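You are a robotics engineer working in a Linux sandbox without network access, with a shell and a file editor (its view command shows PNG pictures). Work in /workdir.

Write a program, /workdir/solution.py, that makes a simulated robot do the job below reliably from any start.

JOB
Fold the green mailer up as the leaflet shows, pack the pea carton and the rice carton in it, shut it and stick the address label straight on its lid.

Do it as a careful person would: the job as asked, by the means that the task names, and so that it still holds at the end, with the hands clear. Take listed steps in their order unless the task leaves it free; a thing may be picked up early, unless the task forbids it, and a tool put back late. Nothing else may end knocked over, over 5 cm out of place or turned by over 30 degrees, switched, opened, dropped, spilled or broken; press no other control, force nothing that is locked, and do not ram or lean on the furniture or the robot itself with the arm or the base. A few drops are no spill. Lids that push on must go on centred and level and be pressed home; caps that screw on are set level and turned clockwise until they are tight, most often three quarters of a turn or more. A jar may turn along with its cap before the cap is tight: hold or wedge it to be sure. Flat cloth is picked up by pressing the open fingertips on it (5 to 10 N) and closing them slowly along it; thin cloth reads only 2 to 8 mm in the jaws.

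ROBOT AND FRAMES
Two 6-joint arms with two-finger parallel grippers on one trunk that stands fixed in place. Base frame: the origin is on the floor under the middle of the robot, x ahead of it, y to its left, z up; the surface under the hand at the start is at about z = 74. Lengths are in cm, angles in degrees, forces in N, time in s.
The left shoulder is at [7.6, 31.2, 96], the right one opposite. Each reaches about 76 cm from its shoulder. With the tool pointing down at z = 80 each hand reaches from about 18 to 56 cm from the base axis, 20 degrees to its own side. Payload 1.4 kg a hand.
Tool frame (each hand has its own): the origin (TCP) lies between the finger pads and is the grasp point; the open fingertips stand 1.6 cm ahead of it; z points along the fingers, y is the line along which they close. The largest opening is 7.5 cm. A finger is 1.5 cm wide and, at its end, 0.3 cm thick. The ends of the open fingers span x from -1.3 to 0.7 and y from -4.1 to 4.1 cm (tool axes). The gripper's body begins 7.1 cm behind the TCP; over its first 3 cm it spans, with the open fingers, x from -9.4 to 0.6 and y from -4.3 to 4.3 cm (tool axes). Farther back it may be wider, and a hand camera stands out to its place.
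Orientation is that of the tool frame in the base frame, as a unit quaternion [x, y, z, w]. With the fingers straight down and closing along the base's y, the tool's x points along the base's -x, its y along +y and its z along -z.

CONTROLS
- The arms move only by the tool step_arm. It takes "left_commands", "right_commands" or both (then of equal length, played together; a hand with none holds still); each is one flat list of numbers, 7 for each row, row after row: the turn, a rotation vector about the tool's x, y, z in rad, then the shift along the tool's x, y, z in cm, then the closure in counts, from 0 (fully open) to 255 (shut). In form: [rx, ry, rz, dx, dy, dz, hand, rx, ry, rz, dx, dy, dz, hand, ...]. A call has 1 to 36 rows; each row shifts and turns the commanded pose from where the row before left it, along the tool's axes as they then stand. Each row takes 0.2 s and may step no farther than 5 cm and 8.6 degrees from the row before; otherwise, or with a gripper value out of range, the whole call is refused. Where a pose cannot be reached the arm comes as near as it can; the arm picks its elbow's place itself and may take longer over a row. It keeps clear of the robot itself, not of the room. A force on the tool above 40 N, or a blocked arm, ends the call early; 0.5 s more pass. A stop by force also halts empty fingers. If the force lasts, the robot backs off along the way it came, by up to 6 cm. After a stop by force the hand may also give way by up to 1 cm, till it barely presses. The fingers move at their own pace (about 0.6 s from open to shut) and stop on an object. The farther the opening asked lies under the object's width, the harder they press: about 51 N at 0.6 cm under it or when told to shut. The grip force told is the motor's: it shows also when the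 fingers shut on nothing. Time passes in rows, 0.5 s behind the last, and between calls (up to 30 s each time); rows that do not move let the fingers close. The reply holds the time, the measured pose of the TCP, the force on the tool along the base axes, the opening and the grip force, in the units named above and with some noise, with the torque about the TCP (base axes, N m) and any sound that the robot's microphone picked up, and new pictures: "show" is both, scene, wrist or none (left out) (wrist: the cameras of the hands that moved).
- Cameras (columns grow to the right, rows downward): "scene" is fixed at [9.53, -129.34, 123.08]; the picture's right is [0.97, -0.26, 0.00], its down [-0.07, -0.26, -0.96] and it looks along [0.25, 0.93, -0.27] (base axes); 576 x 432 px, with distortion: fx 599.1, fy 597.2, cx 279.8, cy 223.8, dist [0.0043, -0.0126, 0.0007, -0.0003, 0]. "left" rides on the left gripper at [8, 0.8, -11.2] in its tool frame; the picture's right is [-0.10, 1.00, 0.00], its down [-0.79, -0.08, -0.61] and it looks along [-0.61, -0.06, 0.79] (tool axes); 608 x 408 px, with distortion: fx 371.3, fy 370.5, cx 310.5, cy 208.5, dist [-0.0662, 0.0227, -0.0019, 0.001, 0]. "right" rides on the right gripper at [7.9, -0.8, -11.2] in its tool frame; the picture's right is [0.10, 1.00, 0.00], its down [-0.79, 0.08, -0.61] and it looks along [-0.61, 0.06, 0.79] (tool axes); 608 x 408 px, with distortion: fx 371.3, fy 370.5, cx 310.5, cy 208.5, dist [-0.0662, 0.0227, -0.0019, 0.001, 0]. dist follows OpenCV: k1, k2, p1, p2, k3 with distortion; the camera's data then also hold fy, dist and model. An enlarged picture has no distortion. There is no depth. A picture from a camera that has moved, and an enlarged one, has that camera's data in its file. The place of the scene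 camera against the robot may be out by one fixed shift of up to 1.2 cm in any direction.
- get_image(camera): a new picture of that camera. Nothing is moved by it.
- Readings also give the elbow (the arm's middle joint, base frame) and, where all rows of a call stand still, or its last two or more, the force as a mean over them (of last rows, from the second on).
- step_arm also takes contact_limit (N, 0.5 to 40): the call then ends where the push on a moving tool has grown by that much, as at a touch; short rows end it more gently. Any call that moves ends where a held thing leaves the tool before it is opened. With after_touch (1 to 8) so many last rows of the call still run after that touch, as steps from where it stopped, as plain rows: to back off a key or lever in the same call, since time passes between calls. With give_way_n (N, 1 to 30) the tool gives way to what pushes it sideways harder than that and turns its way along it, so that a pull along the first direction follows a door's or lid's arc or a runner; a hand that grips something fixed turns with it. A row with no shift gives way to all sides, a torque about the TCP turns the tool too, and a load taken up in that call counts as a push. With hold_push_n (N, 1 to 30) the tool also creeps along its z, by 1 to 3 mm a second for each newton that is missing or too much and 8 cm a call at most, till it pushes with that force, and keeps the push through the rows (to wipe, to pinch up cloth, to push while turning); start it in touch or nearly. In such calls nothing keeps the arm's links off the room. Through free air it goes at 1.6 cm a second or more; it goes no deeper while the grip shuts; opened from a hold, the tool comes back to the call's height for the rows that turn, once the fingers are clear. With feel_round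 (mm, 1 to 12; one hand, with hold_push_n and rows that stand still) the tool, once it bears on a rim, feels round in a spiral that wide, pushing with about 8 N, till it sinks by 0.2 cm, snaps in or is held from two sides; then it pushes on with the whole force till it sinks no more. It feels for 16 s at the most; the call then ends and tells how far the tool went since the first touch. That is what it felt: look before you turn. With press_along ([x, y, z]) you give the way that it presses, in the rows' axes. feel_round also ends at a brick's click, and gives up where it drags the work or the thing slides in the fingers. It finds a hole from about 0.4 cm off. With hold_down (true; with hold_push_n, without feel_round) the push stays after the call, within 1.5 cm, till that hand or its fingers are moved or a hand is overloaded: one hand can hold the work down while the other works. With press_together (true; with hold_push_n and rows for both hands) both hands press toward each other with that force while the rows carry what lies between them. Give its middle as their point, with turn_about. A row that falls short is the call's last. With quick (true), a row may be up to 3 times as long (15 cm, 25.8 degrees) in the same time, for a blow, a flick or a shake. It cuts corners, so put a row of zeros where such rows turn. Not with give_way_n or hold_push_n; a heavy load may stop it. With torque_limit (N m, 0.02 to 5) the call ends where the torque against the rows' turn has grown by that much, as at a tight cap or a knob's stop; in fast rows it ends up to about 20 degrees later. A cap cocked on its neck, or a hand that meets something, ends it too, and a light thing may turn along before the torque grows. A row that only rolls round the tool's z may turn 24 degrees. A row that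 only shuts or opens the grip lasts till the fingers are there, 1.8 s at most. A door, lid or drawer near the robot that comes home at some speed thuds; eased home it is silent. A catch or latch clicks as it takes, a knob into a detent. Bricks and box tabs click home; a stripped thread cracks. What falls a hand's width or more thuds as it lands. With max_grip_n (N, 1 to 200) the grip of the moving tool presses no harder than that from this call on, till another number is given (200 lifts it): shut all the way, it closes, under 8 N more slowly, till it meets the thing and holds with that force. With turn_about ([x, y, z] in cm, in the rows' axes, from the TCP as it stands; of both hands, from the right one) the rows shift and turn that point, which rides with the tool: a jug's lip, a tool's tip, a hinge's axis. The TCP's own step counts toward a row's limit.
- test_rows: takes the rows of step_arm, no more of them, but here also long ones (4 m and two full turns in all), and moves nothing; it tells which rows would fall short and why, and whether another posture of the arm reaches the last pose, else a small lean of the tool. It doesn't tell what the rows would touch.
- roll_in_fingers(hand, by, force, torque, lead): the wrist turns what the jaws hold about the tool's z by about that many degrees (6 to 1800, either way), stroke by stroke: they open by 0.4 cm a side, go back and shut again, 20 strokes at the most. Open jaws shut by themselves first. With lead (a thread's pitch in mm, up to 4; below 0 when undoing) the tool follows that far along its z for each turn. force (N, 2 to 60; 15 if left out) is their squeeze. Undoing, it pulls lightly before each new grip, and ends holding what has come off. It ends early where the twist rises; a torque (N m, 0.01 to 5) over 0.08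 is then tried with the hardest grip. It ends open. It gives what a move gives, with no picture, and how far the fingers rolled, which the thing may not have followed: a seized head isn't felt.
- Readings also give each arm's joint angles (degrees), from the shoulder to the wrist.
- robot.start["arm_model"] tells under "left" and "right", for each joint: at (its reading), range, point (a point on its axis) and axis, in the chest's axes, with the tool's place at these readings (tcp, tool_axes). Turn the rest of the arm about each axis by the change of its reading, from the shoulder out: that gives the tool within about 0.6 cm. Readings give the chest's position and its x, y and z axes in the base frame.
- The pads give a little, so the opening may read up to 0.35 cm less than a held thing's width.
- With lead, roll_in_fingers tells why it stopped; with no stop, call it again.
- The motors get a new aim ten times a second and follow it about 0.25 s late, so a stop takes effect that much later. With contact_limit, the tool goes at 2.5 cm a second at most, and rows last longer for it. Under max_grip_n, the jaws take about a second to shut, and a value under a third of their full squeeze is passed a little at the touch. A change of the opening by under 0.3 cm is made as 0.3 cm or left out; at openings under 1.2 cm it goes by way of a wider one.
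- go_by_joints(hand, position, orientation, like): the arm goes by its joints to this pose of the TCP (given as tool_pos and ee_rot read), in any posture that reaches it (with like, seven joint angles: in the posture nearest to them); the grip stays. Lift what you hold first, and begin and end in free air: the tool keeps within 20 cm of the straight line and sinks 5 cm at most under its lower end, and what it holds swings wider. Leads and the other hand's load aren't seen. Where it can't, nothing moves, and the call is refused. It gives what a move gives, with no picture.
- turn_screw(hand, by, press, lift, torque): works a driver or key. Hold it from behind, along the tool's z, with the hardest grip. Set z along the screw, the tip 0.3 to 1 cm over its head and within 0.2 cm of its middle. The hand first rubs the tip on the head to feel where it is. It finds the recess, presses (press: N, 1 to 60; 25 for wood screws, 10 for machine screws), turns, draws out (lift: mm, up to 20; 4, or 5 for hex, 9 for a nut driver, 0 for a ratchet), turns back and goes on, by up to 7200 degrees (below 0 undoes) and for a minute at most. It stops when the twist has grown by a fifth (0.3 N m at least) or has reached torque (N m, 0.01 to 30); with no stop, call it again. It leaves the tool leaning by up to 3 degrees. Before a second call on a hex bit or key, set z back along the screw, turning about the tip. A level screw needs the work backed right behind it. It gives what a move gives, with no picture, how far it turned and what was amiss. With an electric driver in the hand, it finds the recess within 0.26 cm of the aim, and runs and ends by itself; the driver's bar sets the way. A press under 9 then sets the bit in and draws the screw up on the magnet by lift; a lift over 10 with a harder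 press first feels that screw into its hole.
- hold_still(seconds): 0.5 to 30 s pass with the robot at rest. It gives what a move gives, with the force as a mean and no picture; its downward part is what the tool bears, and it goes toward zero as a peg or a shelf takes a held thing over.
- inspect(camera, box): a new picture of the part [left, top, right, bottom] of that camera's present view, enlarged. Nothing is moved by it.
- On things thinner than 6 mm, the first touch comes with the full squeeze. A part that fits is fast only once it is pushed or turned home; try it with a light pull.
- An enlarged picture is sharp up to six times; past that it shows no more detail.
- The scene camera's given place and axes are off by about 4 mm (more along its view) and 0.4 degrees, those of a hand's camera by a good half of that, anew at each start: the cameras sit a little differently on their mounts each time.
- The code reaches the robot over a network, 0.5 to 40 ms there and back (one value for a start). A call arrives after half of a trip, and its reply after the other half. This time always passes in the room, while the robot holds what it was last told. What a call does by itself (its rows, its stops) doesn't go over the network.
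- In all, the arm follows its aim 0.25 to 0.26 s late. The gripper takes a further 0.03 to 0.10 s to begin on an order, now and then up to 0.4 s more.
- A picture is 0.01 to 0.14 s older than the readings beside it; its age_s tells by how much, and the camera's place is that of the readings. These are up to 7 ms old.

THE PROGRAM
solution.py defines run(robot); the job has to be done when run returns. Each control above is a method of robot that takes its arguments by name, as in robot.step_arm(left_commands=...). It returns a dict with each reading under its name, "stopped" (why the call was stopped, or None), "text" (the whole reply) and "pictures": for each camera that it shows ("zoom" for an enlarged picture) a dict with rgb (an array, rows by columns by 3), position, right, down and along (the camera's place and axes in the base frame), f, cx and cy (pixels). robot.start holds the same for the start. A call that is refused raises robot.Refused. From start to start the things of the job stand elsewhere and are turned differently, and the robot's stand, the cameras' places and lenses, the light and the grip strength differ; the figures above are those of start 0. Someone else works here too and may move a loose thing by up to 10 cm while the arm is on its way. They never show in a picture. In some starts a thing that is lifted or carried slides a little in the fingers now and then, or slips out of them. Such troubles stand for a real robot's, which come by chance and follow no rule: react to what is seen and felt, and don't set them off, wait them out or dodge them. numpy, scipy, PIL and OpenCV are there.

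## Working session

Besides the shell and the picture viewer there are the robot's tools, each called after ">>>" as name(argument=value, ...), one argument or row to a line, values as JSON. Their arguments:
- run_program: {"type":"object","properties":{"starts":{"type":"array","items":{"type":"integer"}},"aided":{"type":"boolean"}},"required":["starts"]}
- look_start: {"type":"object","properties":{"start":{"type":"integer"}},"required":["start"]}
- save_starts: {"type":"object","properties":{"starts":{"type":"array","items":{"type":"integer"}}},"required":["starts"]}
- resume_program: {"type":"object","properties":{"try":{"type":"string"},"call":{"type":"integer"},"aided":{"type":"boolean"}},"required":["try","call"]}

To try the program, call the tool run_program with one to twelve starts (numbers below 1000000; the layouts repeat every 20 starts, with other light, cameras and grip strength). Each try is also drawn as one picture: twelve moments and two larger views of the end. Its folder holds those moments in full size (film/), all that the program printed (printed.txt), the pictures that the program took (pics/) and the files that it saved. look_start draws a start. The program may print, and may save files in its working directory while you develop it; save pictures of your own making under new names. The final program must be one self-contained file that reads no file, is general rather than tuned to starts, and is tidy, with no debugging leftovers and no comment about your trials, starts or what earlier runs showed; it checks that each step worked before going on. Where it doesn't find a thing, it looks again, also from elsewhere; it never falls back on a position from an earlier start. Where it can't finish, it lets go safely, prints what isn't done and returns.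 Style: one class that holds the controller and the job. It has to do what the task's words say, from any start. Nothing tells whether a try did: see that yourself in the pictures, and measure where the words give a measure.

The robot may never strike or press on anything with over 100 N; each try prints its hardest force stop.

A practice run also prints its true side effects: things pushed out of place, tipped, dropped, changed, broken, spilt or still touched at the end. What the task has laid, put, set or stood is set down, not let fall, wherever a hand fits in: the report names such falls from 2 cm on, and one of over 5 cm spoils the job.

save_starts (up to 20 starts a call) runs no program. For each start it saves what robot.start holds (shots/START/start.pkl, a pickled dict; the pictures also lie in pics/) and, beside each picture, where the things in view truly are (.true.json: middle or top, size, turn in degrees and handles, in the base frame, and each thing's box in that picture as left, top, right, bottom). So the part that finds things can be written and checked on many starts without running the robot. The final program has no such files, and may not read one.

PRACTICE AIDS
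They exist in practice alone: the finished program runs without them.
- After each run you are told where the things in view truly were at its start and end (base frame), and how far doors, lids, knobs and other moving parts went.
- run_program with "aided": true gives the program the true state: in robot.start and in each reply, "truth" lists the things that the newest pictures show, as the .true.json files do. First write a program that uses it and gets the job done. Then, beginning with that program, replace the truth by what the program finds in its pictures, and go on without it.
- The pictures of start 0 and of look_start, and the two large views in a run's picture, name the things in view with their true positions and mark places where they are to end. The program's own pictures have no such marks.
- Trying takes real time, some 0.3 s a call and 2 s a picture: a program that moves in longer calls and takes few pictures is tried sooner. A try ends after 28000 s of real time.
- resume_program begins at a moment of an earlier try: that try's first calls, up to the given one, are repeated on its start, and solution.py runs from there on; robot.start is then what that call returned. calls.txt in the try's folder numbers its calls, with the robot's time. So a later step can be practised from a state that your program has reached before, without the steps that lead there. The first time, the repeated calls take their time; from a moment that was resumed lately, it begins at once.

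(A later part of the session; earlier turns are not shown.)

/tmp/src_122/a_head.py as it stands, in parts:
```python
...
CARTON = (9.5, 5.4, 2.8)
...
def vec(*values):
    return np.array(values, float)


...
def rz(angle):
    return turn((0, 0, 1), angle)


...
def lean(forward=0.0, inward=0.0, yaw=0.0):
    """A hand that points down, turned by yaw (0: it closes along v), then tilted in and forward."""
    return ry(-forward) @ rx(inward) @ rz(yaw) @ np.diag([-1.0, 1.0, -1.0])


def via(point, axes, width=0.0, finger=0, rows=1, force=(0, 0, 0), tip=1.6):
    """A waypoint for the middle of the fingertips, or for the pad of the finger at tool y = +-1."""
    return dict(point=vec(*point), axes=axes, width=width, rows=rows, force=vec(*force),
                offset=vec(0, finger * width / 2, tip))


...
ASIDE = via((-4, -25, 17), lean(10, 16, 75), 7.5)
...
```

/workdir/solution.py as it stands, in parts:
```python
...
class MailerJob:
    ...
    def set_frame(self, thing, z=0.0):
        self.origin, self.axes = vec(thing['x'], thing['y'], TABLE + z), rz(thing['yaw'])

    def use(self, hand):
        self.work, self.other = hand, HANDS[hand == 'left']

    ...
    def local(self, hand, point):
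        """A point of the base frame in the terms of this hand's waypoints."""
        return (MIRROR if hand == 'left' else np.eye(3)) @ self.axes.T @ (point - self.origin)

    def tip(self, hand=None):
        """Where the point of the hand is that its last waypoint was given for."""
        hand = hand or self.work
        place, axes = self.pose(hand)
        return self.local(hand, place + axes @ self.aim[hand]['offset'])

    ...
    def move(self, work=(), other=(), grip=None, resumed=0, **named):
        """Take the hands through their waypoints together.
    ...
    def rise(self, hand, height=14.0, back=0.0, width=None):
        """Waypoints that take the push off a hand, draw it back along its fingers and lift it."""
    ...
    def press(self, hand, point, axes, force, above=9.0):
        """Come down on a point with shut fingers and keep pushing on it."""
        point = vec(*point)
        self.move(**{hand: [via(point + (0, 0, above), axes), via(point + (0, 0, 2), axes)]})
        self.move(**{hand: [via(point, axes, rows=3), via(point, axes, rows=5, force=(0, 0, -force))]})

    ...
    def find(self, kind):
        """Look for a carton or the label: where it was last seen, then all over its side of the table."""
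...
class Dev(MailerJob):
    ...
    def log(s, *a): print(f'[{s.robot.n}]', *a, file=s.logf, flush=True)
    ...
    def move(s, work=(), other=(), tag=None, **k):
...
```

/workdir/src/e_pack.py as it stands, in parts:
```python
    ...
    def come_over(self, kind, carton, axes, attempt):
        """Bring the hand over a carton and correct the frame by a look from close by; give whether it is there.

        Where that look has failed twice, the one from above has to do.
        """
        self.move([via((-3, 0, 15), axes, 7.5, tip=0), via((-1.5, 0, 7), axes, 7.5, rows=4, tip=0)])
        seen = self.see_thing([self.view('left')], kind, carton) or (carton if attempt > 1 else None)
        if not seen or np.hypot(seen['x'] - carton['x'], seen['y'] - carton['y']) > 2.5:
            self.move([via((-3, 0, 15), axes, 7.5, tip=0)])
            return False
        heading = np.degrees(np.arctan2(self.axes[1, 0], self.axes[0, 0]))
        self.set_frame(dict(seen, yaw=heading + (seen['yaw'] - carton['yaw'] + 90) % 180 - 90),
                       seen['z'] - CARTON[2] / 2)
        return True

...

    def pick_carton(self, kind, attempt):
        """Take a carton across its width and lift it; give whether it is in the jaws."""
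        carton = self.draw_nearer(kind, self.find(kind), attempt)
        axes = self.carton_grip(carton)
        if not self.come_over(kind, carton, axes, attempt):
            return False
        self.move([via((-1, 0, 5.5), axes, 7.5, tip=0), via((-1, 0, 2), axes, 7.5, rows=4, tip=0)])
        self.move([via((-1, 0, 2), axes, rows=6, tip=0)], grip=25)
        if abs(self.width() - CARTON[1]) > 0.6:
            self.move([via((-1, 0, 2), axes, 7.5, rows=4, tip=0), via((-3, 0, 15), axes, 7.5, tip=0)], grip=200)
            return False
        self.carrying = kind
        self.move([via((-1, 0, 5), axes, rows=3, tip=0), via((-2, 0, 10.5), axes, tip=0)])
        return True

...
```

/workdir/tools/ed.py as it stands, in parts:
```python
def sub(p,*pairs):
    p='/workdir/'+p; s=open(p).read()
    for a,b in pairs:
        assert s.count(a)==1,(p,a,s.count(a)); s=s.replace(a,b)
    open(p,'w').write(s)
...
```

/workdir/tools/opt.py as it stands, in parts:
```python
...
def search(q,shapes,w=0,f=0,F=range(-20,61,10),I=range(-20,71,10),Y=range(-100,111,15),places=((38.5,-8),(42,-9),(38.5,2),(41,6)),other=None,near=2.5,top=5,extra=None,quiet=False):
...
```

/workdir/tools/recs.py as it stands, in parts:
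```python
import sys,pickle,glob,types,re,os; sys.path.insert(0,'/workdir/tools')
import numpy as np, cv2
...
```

```bash
cd /workdir; grep -n "def see_thing" -A62 src/c_vis.py; grep -n "def via" -A22 src/a_head.py; grep -n "def lean" -A8 src/a_head.py; ls runs 2>/dev/null | tail -3; ls
```

```text
318:    def see_thing(self, views, kind, guess, strict=False):
319-        """A carton or the label near the guess, or None. It has to show plainly where the guess may be anything."""
320-        for view in views:
321-            # Glare pales the wood and shadow greys the label, so the limits follow what the view shows there.
322-            mask = self.silhouette(view, self.faces(kind, guess))
323-            ring = cv2.dilate(mask, np.ones((41, 41))) > mask
324-            if kind == 'pea' and mask.any() and ring.any():
325-                middle = (np.median(view['warmth'][mask > 0]) + np.median(view['warmth'][ring])) / 2
326-                view.update(pale=np.clip(middle, 0.1, 0.155), maps={})
327-            elif kind == 'label' and mask.any():
328-                view.update(bright=np.clip(0.68 * np.median(view['light'][mask > 0]), 0.8, 1.1), maps={})
329-        state, doubt, agreeing = self.fit(views, kind, guess, dict(x=3, y=3, yaw=15, z=0.1))
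330-        coloured, missing = self.cover(views, kind, state)
331-        sharp = max(doubt['x'], doubt['y']) < 0.5
332-        plain = agreeing >= 28 and coloured > 20 and missing < 0.25 * coloured
333-        likely = agreeing >= 18 and coloured > 15 and missing < 0.8 * coloured or agreeing >= 42 and coloured > 10
334-        return state if (plain and sharp if strict else plain or likely and sharp) else None
335-
336-    def look_down_at(self, hand, x, y, z):
337-        """A view from this hand of a place on the table. The arm keeps away from the table's ends."""
338-        choices = []
339-        for yaw in range(0, 91, 30):
340-            self.set_frame(dict(x=x, y=y, yaw=yaw if hand == 'left' else -yaw))
341-            for back in (4.5, 9, 15):
342-                point = self.in_base(hand, via((-back, 0, 19.5 + z), lean(1.2 * (back - 4.5)), 7.5))
343-                miss, joints = self.shortfall(hand, point)
344-                choices.append((miss + 0.005 * yaw + 0.1 * back + max(0, 0.9 - joints[2]) * 3
345-                                + 0.3 * max(0, abs(point['place'][1]) - 42), point))
346-        point = min(choices, key=lambda choice: choice[0])[1]
347-        self.move(**{hand: [point, dict(point, rows=4)]})
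348-        return self.view(hand)
349-
350-    def find(self, kind):
351-        """Look for a carton or the label: where it was last seen, then all over its side of the table."""
352-        hand, side, z = ('right', -1, FEEDER_TOP) if kind == 'label' else ('left', 1, 0.9 + CARTON[2] / 2)
353-        places = [(self.edge + ahead, side * y) for ahead, y in ((15, 38), (27, 34), (7, 36), (18, 50), (20, 20))]
354-        places[:0] = [(self.found[name]['x'], self.found[name]['y']) for name in (kind, 'pea' * (kind == 'rice'))
355-                      if name in self.found]
356-        for x, y in places:
357-            for _ in range(2):
358-                view = self.look_down_at(hand, x, y, z)
359-                patches = self.patches(view, kind, z)
360-                for patch in patches:
361-                    state = self.see_thing([view], kind, patch, True)
362-                    if state:
363-                        self.found[kind] = state
364-                        return state
365-                if not patches:
366-                    break
367-                x, y = patches[0]['x'], np.clip(patches[0]['y'], -56, 52)
368-        raise RuntimeError(f'the {kind} is not to be seen')
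369-
370-    def find_table_edge(self, views):
371-        """The x of the table's front edge, where the warm wood ends."""
372-        xs = np.arange(12, 44, 0.25)
373-        grid = np.array([[(x, y, TABLE) for y in np.arange(-36, 37, 1.5)] for x in xs])
374-        steps = []
375-        for view in views:
376-            pixels = self.project(view, grid)
377-            warmth = self.sample(view['warmth'], pixels, np.nan)
378-            card = self.sample(view['greenness'], pixels) > 0
379-            gripper = (self.sample(view['light'], pixels) < 0.8) & (warmth < 0.15) & (pixels[..., 1] > 150)
380-            warmth[card | gripper] = np.nan
91:def via(point, axes, width=0.0, finger=0, rows=1, force=(0, 0, 0), tip=1.6):
92-    """A waypoint for the middle of the fingertips, or for the pad of the finger at tool y = +-1."""
93-    return dict(point=vec(*point), axes=axes, width=width, rows=rows, force=vec(*force),
94-                offset=vec(0, finger * width / 2, tip))
95-
96-
97-def face(outline):
98-    """The corners of a flat outline, points along its rim and the rim's direction at each."""
99-    corners = np.array([(u, v, 0) for u, v in outline], float)
100-    if np.cross(corners, np.roll(corners, -1, 0)).sum() < 0:
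101-        corners = corners[::-1]
102-    points, along = [], []
103-    for a, b in zip(corners, np.roll(corners, -1, 0)):
104-        length = np.linalg.norm(b - a)
105-        count = max(1, round(length / 0.7))
106-        points += [a + (b - a) * (i + 0.5) / count for i in range(count)]
107-        along += [(b - a) / length] * count
108-    return corners, np.array(points), np.array(along)
109-
110-
111-def rectangle(u0, u1, v0, v1):
112-    return [(u0, v0), (u1, v0), (u1, v1), (u0, v1)]
113-
86:def lean(forward=0.0, inward=0.0, yaw=0.0):
87-    """A hand that points down, turned by yaw (0: it closes along v), then tilted in and forward."""
88-    return ry(-forward) @ rx(inward) @ rz(yaw) @ np.diag([-1.0, 1.0, -1.0])
89-
90-
91-def via(point, axes, width=0.0, finger=0, rows=1, force=(0, 0, 0), tip=1.6):
92-    """A waypoint for the middle of the fingertips, or for the pad of the finger at tool y = +-1."""
93-    return dict(point=vec(*point), axes=axes, width=width, rows=rows, force=vec(*force),
94-                offset=vec(0, finger * width / 2, tip))
123_start352
123_start362
123_start372
pics
runs
shots
solution.py
src
start0
tools
```

```bash
cd /workdir; cat tools/lg.sh; ls -d */123_* | head -20
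```

```text
#!/bin/bash
# lg.sh run from to : log lines of calls from..to
awk -v a=$2 -v b=$3 '{n=substr($1,2)+0} n>=a && n<=b' /workdir/runs/$1/log.txt | sed 's/  */ /g; s/\[ /[/g; s/\. / /g; s/\.\]/]/g; s/ w0.00g[0-9]*//g; s/(the readings.*//' | cut -c1-${4:-210}
runs/123_start302
runs/123_start312
runs/123_start316
runs/123_start322
runs/123_start332
runs/123_start336
runs/123_start342
runs/123_start352
runs/123_start362
runs/123_start372
```

```bash
cd /workdir; tools/lg.sh 123_start352 55 100 240; cat src/dev*.py tools/dev*.py 2>/dev/null | head -120; ls tools
```

```text
[57] LOOK True err 0.15 0.07 0.3 b=0 || true | 43.5 -5.1 -4
[58] drag L[44.3 -13.2 2.4] d[0 0.1 0.1] F[0 0 3] a0 R[43 -23.3 2.3] d[-0 0.1 0 ] F[0 1 1] a0 
[59] drag L[44.2 -13.2 0.1] d[-0.1 0.1 -0.2] F[-1 0 14] a1 R[42.8 -23.2 0 ] d[-0.2 0.1 -0.3] F[-1 1 13] a0 
[60] drag L[42.5 -13.5 0.1] d[-0.4 0.1 -0.2] F[6 3 10] a1 R[44.6 -22.4 0.1] d[0.6 0.5 -0.2] F[-9 -3 13] a1 
[61] drag L[42.7 -13.7 14.3] d[0.2 -0.1 -0 ] F[-4 -3 -3] a1 R[44.7 -22.5 14.3] d[0 -0.1 0 ] F[3 0 -2] a0 
[62] park.both L[-3 -19 18.9] d[-0 -0 -0.1] F[1 1 -2] w7.45g0 a0 R[-3.1 -19 19 ] d[-0.1 0 -0 ] F[2 1 0] w7.45g0 a0 
[65] LOOK True err 0.08 -0.12 0.0 b=0 || true | 43.7 -4.6 0
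[65] DONE place_blank | 43.7 -4.6 0
[65] STEP 8 pack p 0 t 64.4 real 114
[66] pack L[-3 -26 18.8] d[0 -0 -0.2] F[3 1 1] w7.45g0 a0 R[-4 -25 17] d[-0 0 -0] F[1 1 0] w7.45g0 a0 >> y=-4.6 yaw=0
[67] look_down_at L[0.1 -8.9 21.9] d[0.1 0.1 0.1] F[0 -4 -2] w7.45g0 a0 
[68] THING pea err [0.07 0.25 -0.03] 0.1 true [52.0, 28.8, 76.3] -85.0 0 {}
[69] come_over L[-1.6 -0.1 6.9] d[-0.1 -0.1 -0.1] F[-1 -1 1] w7.45g0 a0 >> pea [53.8, 30.2, 76.3]-83.0/0
[70] THING pea err [-2.37 -1.7 -0.04] -2.8 true [54.6, 30.8, 76.3] -83.0 0 {}
[71] pick_carton L[-1 -0.1 4.2] d[-0 -0.1 2.2] F[-3 -2 11] w7.42g0 a0 >> pea [56.1, 31.8, 76.3]-82.0/0
[72] pick_carton L[-0.7 -1.3 4.2] d[0.3 -1.3 2.2] F[-1 2 8] a4 
[73] pick_carton L[-2.7 -0.1 14.9] d[0.3 -0.1 -0.1] F[-1 -7 0] w7.45g0 a1 >> pea [58.6, 31.5, 76.3]-81.0/0 rice[64.5, 29.3, 76.3]-84.0/0
[74] pack L[-2.7 -0.1 16.2] d[0 -0 -0.2] F[0 0 -2] w7.45g0 a0 
[75] park.both L[-3 -19 18.9] d[-0 -0 -0.1] F[-1 -2 -2] w7.45g0 a0 R[-3.1 -19 19 ] d[-0.1 0 -0 ] F[-3 -2 -1] w7.45g0 a0 
[78] LOOK True err 0.12 -0.05 -0.0 b=0 || true | 43.7 -4.6 0
[80] FAILED pack p | 43.7 -4.6 0
[80] STEP 8 pack p 1 t 86.6 real 146
[83] pack L[-2.9 -26 18.8] d[0.1 -0 -0.2] F[4 2 0] w7.45g0 a0 R[-3.9 -24.9 17.1] d[0.1 0.1 0.1] F[-1 -1 0] w7.45g0 a1 
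[84] look_down_at L[0.1 -8.9 21.8] d[0.1 0.1 0 ] F[-1 -2 -1] w7.45g0 a1 
[85] THING pea err [0.09 0.33 -0.03] 0.4 true [58.6, 31.5, 76.3] -81.0 0 {}
[86] come_over L[-1.6 0 7.1] d[-0.1 0 0.1] F[-5 0 1] w7.45g0 a0 
[87] THING pea err [0.26 0.3 -0.07] 0.2 true [58.6, 31.5, 76.3] -81.0 0 {}
[88] draw_nearer L[-2.3 -0.1 9.2] d[0.2 -0.1 0.2] F[0 -1 -2] w4.97g0 a1 >> pea [53.0, 31.1, 76.3]-89.0/0 rice[58.5, 28.3, 76.3]-89.0/0
[89] look_down_at L[0.1 -8.9 21.7] d[0.1 0.1 -0.1] F[0 0 -2] w7.45g0 a0 
[90] THING pea err [0.09 0.28 -0.02] -0.4 true [53.0, 31.1, 76.3] -89.0 0 {}
[91] come_over L[-1.5 0.2 7.1] d[-0 0.2 0.1] F[0 0 0] w7.45g0 a0 
[92] THING pea err [-0.04 0.42 -0.04] -0.1 true [53.0, 31.1, 76.3] -89.0 0 {}
[93] pick_carton L[-0.8 0.2 4.3] d[0.2 0.2 2.3] F[-1 0 10] w7.43g0 a1 
[94] pick_carton L[-0.5 0.1 4.3] d[0.5 0.1 2.3] F[-3 4 11] a2 >> pea [55.6, 31.4, 76.3]-92.0/0 rice[61.0, 28.2, 76.3]-93.0/0
[95] pick_carton L[-2.7 0 15 ] d[0.3 0 -0 ] F[2 -8 -2] w7.49g0 a1 >> pea [56.8, 31.5, 76.3]-95.0/0 rice[61.9, 28.0, 76.3]-95.0/0
[96] pack L[-2.6 0.1 16.7] d[0.1 0.1 0.3] F[2 -8 -2] w7.49g0 a1 
[97] park.both L[-2.9 -19 19.1] d[0.1 -0 0.1] F[-4 -2 -4] w7.49g0 a0 R[-3 -19 19.1] d[-0 0 0.1] F[-4 -2 -2] w7.45g0 a0 
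[100] LOOK True err 0.10 -0.07 0.0 b=0 || true | 43.7 -4.6 0
import pickle, time, traceback
np.set_printoptions(precision=2, suppress=True, linewidth=200)
SHORT = {'front wall': 'front', 'back wall': 'back', 'tuck flap': 'flap', 'outer wall': 'wall', 'wall top': 'top', 'inner wall': 'inner', 'lid wing': 'wing'}
def abbr(n): return {'front': 'fw', 'back': 'bw', 'lid': 'lid', 'flap': 'tf'}.get(n) or ''.join(w[0] for w in n.replace('wing', 'G').split())
class Spy:
    def __init__(s, robot): s.r = robot; s.start = robot.start; s.Refused = robot.Refused; s.n = 0; s.T = {}; s.fresh = set(); s.take(robot.start); s.pic = None; s.trace = False
    def take(s, r):
        for t in r.get('truth') or []: s.T[t['name']] = t; s.fresh.add(t['name'])
    def __getattr__(s, name):
        def call(**k):
            if name == 'step_arm' and s.trace: k['show'] = 'scene'
            r = getattr(s.r, name)(**k); s.n += 1
            if name == 'step_arm' and s.trace: s.fresh = set(); s.take(r)
            elif name in ('get_image', 'inspect'): s.take(r); s.pic = list(r['pictures'].values())[0]
            else: s.fresh = set()
            if r.get('stopped'): s.log('   STOP', r['stopped'][:130])
            if name == 'test_rows': print('TEST', r['text'][:150], file=open('tests.txt', 'a'))
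            return r
        return call
class Dev(MailerJob):
    SNAP = set(); SPLIT = set(); TRACE = set(); told = {}
    def __init__(s, robot):
        s.snaps = []; s.logf = open('log.txt', 'w'); s.nrec = 0; s.depth = 0; s.stepname = 'survey'; s.last_views = []; s.t0 = time.time(); s.rec = open('rec.pkl', 'wb')
        spy = Spy(robot); spy.log = lambda *a: print(f'[{spy.n}]', *a, file=s.logf, flush=True); pickle.dump({k: v for k, v in robot.start.items() if k != 'truth'}, open('start.pkl', 'wb'))
        if 'left_tool_pos' not in robot.start or 'pictures' not in robot.start or 'scene' not in robot.start['pictures']:
            r = spy.hold_still(seconds=0.5); p = spy.get_image(camera='scene'); spy.start = dict(robot.start, **{k: v for k, v in r.items() if k not in ('pictures', 'arm_model')}); spy.start['pictures'] = p['pictures']
        super().__init__(spy)
    def log(s, *a): print(f'[{s.robot.n}]', *a, file=s.logf, flush=True)
    def truth(s):
        T = s.robot.T; o = {}
        if 'green mailer' not in T: return None
        m = T['green mailer']; o = dict(x=m['centre'][0], y=m['centre'][1], yaw=(m['yaw'] + 270) % 360 - 180, tilt=m.get('tilt', 0))
        for n, t in T.items():
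            if 'now' in t and n.startswith('green mailer '):
                k = n[13:]
                for a, b in SHORT.items(): k = k.replace(a, b)
                o[k] = t['now']; o[k + '?'] = n not in s.robot.fresh
        return o
    def angles(s):
        t = s.truth()
        return ' '.join(f"{abbr(k)}={t[k]:.0f}{'?' * t[k + '?']}" for k in PANELS if k in t and abs(t[k]) > 2.5) + f" | {t['x']} {t['y']} {t['yaw']:.0f}" if t else ''
    def view(s, camera, picture=None):
        v = super().view(camera, picture); p = picture or s.robot.pic; v['rgb'] = p['rgb']
        v['rec'] = dict(camera=camera, pic={k: x for k, x in p.items() if k != 'rgb'}, jpg=cv2.imencode('.jpg', p['rgb'][..., ::-1], [1, 96])[1], reading={k: x for k, x in s.reading.items() if k.startswith(('left_', 'right_'))}, force={h: s.aim[h]['force'] for h in HANDS})
        return v
    def record(s, what, views, **k):
        pickle.dump(dict(what=what, step=s.stepname, n=s.robot.n, views=[v['rec'] for v in views], T=dict(s.robot.T), truth=s.truth(), cal=s.calibration, cov=s.covariance, gain=dict(s.gain), **k), s.rec); s.rec.flush()
    def see_mailer(s, views, angles, *a, **k):
        before = dict(s.mailer); s.record('mailer', views, angles=angles, a=a, k=k, before=before); ok = super().see_mailer(views, angles, *a, **k); t = s.truth(); m = s.mailer
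        e = f"err {m['x'] - t['x']:.2f} {m['y'] - t['y']:.2f} {m['yaw'] - t['yaw']:.1f}" if t else f"at {m['x']:.1f} {m['y']:.1f} {m['yaw']:.1f}"
        s.log('LOOK', ok, e, ' '.join(f"{abbr(n)}={m.get(n, 0):.0f}" for n in [*angles, 'base']), '|| true', s.angles())
        if not k.get('learn'): s.shot(views[-1]['rgb'], s.stepname)
        return ok
    def see_thing(s, views, kind, guess, *a):
        r = super().see_thing(views, kind, guess, *a); s.record('thing', views, kind=kind, guess=guess, a=a); s.thing(kind, r); return r
    def thing(s, kind, r):
        t = s.robot.T.get({'label': 'address label'}.get(kind, kind + ' carton'))
        if r and t:
            c = vec(r['x'], r['y'], TABLE + r['z']) + (kind == 'label') * (rz(r['yaw']) @ ry(r.get('pitch', 0)) @ vec(1.55, 0, 0))
            s.log('THING', kind, 'err', c - t['centre'], round((r['yaw'] - t['yaw'] - 90 * (kind == 'label') + 90) % 180 - 90, 1), 'true', t['centre'], t['yaw'], t.get('tilt'), {k: round(r[k], 1) for k in ('pitch', 'roll', 'bend') if k in r})
        else: s.log('THING', kind, r and {k: round(float(x), 1) for k, x in r.items()}, t and t['centre'])
    def fit(s, views, kind, state, free, learn=False):
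        r = super().fit(views, kind, state, free, learn)
        if 'pitch' in free: s.record('held', views, kind=kind, guess=state, free=free); s.thing(kind, r[0]); s.log('  doubt', {k: round(x, 2) for k, x in r[1].items()}, r[2]); s.shot(views[0 if kind == 'label' else 1]['rgb'], 'held')
        return r
    def find_table_edge(s, views): x = super().find_table_edge(views); s.record('edge', views); s.log('EDGE', x); return x
    def news(s):
        t = s.truth(); o = []
        if not t: return ''
        for k, v in t.items():
            if k[-1] != '?' and abs(v - s.told.get(k, 0)) >= (0.3 if k in 'xy' else 2 if k == 'yaw' else 4): s.told[k] = v; o.append(f"{k if k in ('x', 'y', 'yaw', 'tilt') else abbr(k)}={v:.{int(k in 'xy')}f}")
        for k in ('pea carton', 'rice carton', 'address label', 'label feeder'):
            c = s.robot.T.get(k, {}).get('centre')
            if c and np.linalg.norm(vec(*c) - s.told.setdefault(k, c)) > 0.6: s.told[k] = c; o.append(f"{k[:4]}{c}{s.robot.T[k]['yaw']}/{s.robot.T[k].get('tilt', '')}")
        return '>> ' + ' '.join(o) if o else ''
    def move(s, work=(), other=(), tag=None, **k):
        fr = traceback.extract_stack(limit=3); outer = tag is None; tag = tag or (fr[-2].name if fr[-2].name not in ('both', 'press') else fr[-3].name + '.' + fr[-2].name)
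        s.robot.trace = tag not in ('park.both',) and (s.TRACE is True or s.stepname.split()[0] in s.TRACE)
        if outer and tag in s.SPLIT and not any(h in k for h in HANDS):
            for i in range(max(len(work), len(other))): s.move(work[i:i + 1], other[i:i + 1], tag=tag, **k); s.snap(tag)
            return
        try: super().move(work, other, **k)
        finally:
            hs = [h for h in HANDS if k.get(h) or (work and h == s.work) or (other and h == s.other)]
            def one(h):
                want = s.local(h, s.aim[h]['place'] + s.aim[h]['axes'] @ s.aim[h]['offset']); F = s.local(h, s.origin + s.reading[h + '_wrist_force'])
                return f"{h[0].upper()}{np.round(s.tip(h), 1)} d{np.round(s.tip(h) - want, 1)} F{np.round(F).astype(int)} w{s.width(h):.2f}g{s.reading[h + '_grasp_force']:.0f} a{np.degrees(np.linalg.norm(rotvec(s.pose(h)[1] @ s.aim[h]['axes'].T))):.0f}"
            extra = [l[:110] for l in s.reading['text'].split('\n') if any(w in l for w in ('reach', 'short', 'heard', 'stopped', 'thud'))]
            s.log(' ', tag, *[one(h) for h in hs], *extra, s.news())
            if tag in s.SNAP: s.snap(tag)
    def snap(s, tag, size=20, camera='scene'):
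        if camera == 'scene': s.zoom(s.origin + s.axes @ vec(0, 0, 5), size)
        else: s.robot.get_image(camera=camera)
        s.shot(s.robot.pic['rgb'], tag); n = s.news(); n and s.log('    ', n)
    def shot(s, im, tag):
        im = cv2.resize(im, (384, 280), interpolation=cv2.INTER_AREA); im = (255 * (im / 255.) ** 0.75).astype('u1'); cv2.putText(im, f'{s.robot.n} {tag}', (5, 18), 0, 0.6, (255, 255, 0), 2)
        s.snaps.append(im); k = (len(s.snaps) - 1) // 20; ims = s.snaps[20 * k:]; ims = ims + [im * 0] * (-len(ims) % 5)
        cv2.imwrite(f'sheet{k}.jpg', np.vstack([np.hstack(ims[i:i + 5]) for i in range(0, len(ims), 5)])[..., ::-1])
    def state(s): return dict(calibration=s.calibration.round(3).tolist(), spread=s.covariance.round(5).tolist(), gain={k: v.round(3).tolist() for k, v in s.gain.items()}, mailer={k: round(float(v), 2) for k, v in s.mailer.items()}, found={n: {k: round(float(v), 2) for k, v in f.items()} for n, f in s.found.items()}, edge=s.edge, work=s.work)
    def restore(s, d):
        s.calibration = vec(*d['calibration']); s.covariance = np.array(d['spread']) + 1e-4 * np.eye(len(SPREAD)); s.gain = {k: vec(*v) for k, v in d['gain'].items()}; s.mailer = d['mailer']; s.found = d['found']; s.edge = d['edge']; s.use(d['work']); s.set_frame(s.mailer)
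        for h in HANDS: s.restart(h)
        s.resync()
    def succeeds(s, step, arguments, attempt):
        s.stepname = step.__name__ + ''.join(' ' + str(a)[0] for a in arguments[:1]); k = [(b, c) for a, b, c, d in MailerJob.steps(s)].index((step, arguments))
        if attempt == 0 and k == 0: s.log('CAL', s.calibration, '\n sd', np.sqrt(np.diag(s.covariance)))
        pickle.dump(dict(n=s.robot.n, k=k, attempt=attempt, state=s.state()), open(f'state{k}_{attempt}.pkl', 'wb')); s.log('STEP', k, s.stepname, attempt, 't', s.reading['clock'], 'real', round(time.time() - s.t0))
        try: ok = step(*arguments, attempt)
        except (RuntimeError, s.robot.Refused) as e:
            s.log('RAISED', str(e)[:200]); s.snap('raised'); ok = False; s.retreat(); s.look()
        s.log('DONE' if ok else 'FAILED', s.stepname, s.angles())
        if not ok: print('FAILED', s.stepname, attempt, s.robot.n)
        return ok
    FIRST, LAST, TRIES = 0, 99, 9
    def steps(s): return [(a, b, c, min(d, s.TRIES + 2 * (b == s.place_blank))) for a, b, c, d in super().steps()[s.FIRST:s.LAST + 1]]
b.sh
blank.png
blank.py
body.py
cal1.py
cal2.py
cal3.py
cal4.py
devtail.py
dry.py
dry2.py
e1.py
e2.py
e3.py
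e_ear.py
e_lab.py
e_lab2.py
e_roll.py
ear1.py
ear2.py
ear3.py
ed.py
ev.py
final_118.py
final_122.py
geo.py
grip.py
kin.py
lab3.py
lab4.py
labx.txt
latch.py
lg.sh
lib0.py
lib1.py
lib2.py
lib3.py
lifts.py
maps.py
mk.sh
mk2.sh
opt.py
ortho0.py
r1.py
recs.py
rs.sh
rs2.sh
s0.py
s1.py
s2.py
s3.py
s4.py
s5.py
see.py
side.py
side2.py
slot.py
st.py
t.py
tv.py
vis0.py
walls.py
wb.py
x_far.py
x_sab.py
```

```bash
cd /workdir; grep -h "pick_carton L\[.*w7\.[0-9]*g" runs/12[0-3]_*/log.txt runs/11[0-9]_*/log.txt 2>/dev/null | sed 's/  */ /g; s/\[ /[/g' | python3 -c "
import sys,re,numpy as np
z=[]
for l in sys.stdin:
    m=re.search(r'L\[([^\]]*)\]',l); p=[float(x) for x in m.group(1).split()]
    if p[2]<5.2: z.append(p[2])
z=np.array(z); print(len(z), np.sort(z)[:5], np.percentile(z,[50,90,95]), np.sort(z)[-20:])
"
python3 - <<'E'
import sys; sys.path.insert(0,'/workdir/tools')
from ed import sub
sub('src/e_pack.py',
("""    def pick_carton(self, kind, attempt):
        \"\"\"Take a carton across its width and lift it; give whether it is in the jaws.\"\"\"
        carton =""",
"""    def part_cartons(self):
        \"\"\"Where the cartons lie too close for the fingers, draw the nearer one away by pressing on its top.\"\"\"
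        shoulder = self.chain['left']['points'][0] * (1, 1, 0)
        near, far = sorted((self.find(kind) for kind in ('rice', 'pea')),
                           key=lambda carton: np.linalg.norm((carton['x'], carton['y'], 0) - shoulder))
        along, across, _ = rz(-near['yaw']) @ vec(near['x'] - far['x'], near['y'] - far['y'], 0)
        if abs(along) > CARTON[0] or abs(across) > CARTON[1] + 3:
            return
        bearing = np.degrees(np.arctan2(near['y'] - shoulder[1], near['x'] - shoulder[0]))
        self.set_frame(dict(near, yaw=bearing), near['z'] + CARTON[2] / 2)
        away = self.local('left', self.origin + np.sign(across) * rz(near['yaw'])[:, 1])
        self.press('left', (0, 0, 0), lean(20), 10)
        self.move([via(self.tip() + (CARTON[1] + 5 - abs(across)) * away, lean(20), rows=10,
                       force=3 * away - (0, 0, 10))])
        self.move(self.rise('left', 17))

    def pick_carton(self, kind, attempt):
        \"\"\"Take a carton across its width and lift it; give whether it is in the jaws.\"\"\"
        if attempt and kind == 'pea':
            self.part_cartons()
        carton ="""),
("""rows=4, tip=0)])
        self.move([via((-1, 0, 2), axes, rows=6, tip=0)], grip=25)
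""","""rows=4, tip=0)])
        if self.tip()[2] > 3.4:
            # A finger stands on a carton, and closing would drag that along.
            return False
        self.move([via((-1, 0, 2), axes, rows=6, tip=0)], grip=25)
"""))
E
cat > tools/x_near.py <<'E'
class Near(Dev):
    def steps(s):
        a = super().steps(); return [a[0], a[8], a[9]]
    def pack(s, kind, v, attempt):
        if kind == 'pea' and attempt == 0:
            s.use('left'); s.move([via((-3, -26, 19), lean(10, 0, 30), 7.5)], [ASIDE])
            shoulder = s.chain['left']['points'][0] * (1, 1, 0)
            near, far = sorted((s.find(k) for k in ('rice', 'pea')), key=lambda c: np.linalg.norm((c['x'], c['y'], 0) - shoulder))
            along, across, _ = rz(-near['yaw']) @ vec(near['x'] - far['x'], near['y'] - far['y'], 0)
            s.log('SABOTAGE', along, across)
            bearing = np.degrees(np.arctan2(near['y'] - shoulder[1], near['x'] - shoulder[0]))
            s.set_frame(dict(near, yaw=bearing), near['z'] + CARTON[2] / 2)
            away = -s.local('left', s.origin + np.sign(across) * rz(near['yaw'])[:, 1])
            s.press('left', (0, 0, 0), lean(20), 10)
            s.move([via(s.tip() + (abs(across) - CARTON[1] - 0.3) * away, lean(20), rows=10, force=3 * away - (0, 0, 10))])
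            s.move(s.rise('left', 17)); s.set_frame(s.mailer)
        return super().pack(kind, v, attempt)
def run(robot):
    j = Near(robot); j.TRIES = 3; j.TRACE = {'pack'}
    j.run(); j.log('END', j.reading['clock'])
E
grep -n "^from\|^import\|^STRETCHED" src/a_head.py; tools/mk2.sh exp tools/x_near.py; python3 -c "import ast;ast.parse(open('solution.py').read())"; awk 'length>120' src/*.py
```

```text
122 [1.6 1.7 1.7 1.7 1.7] [2.    2.3   3.085] [2.2 2.2 2.2 2.2 2.2 2.2 2.3 2.3 2.5 2.5 2.5 2.5 2.8 3.1 4.  4.1 4.2 4.2
 4.3 4.4]
7:import re
9:import cv2
10:import numpy as np
11:from scipy.spatial.transform import Rotation
25:STRETCHED = np.radians(60)
```

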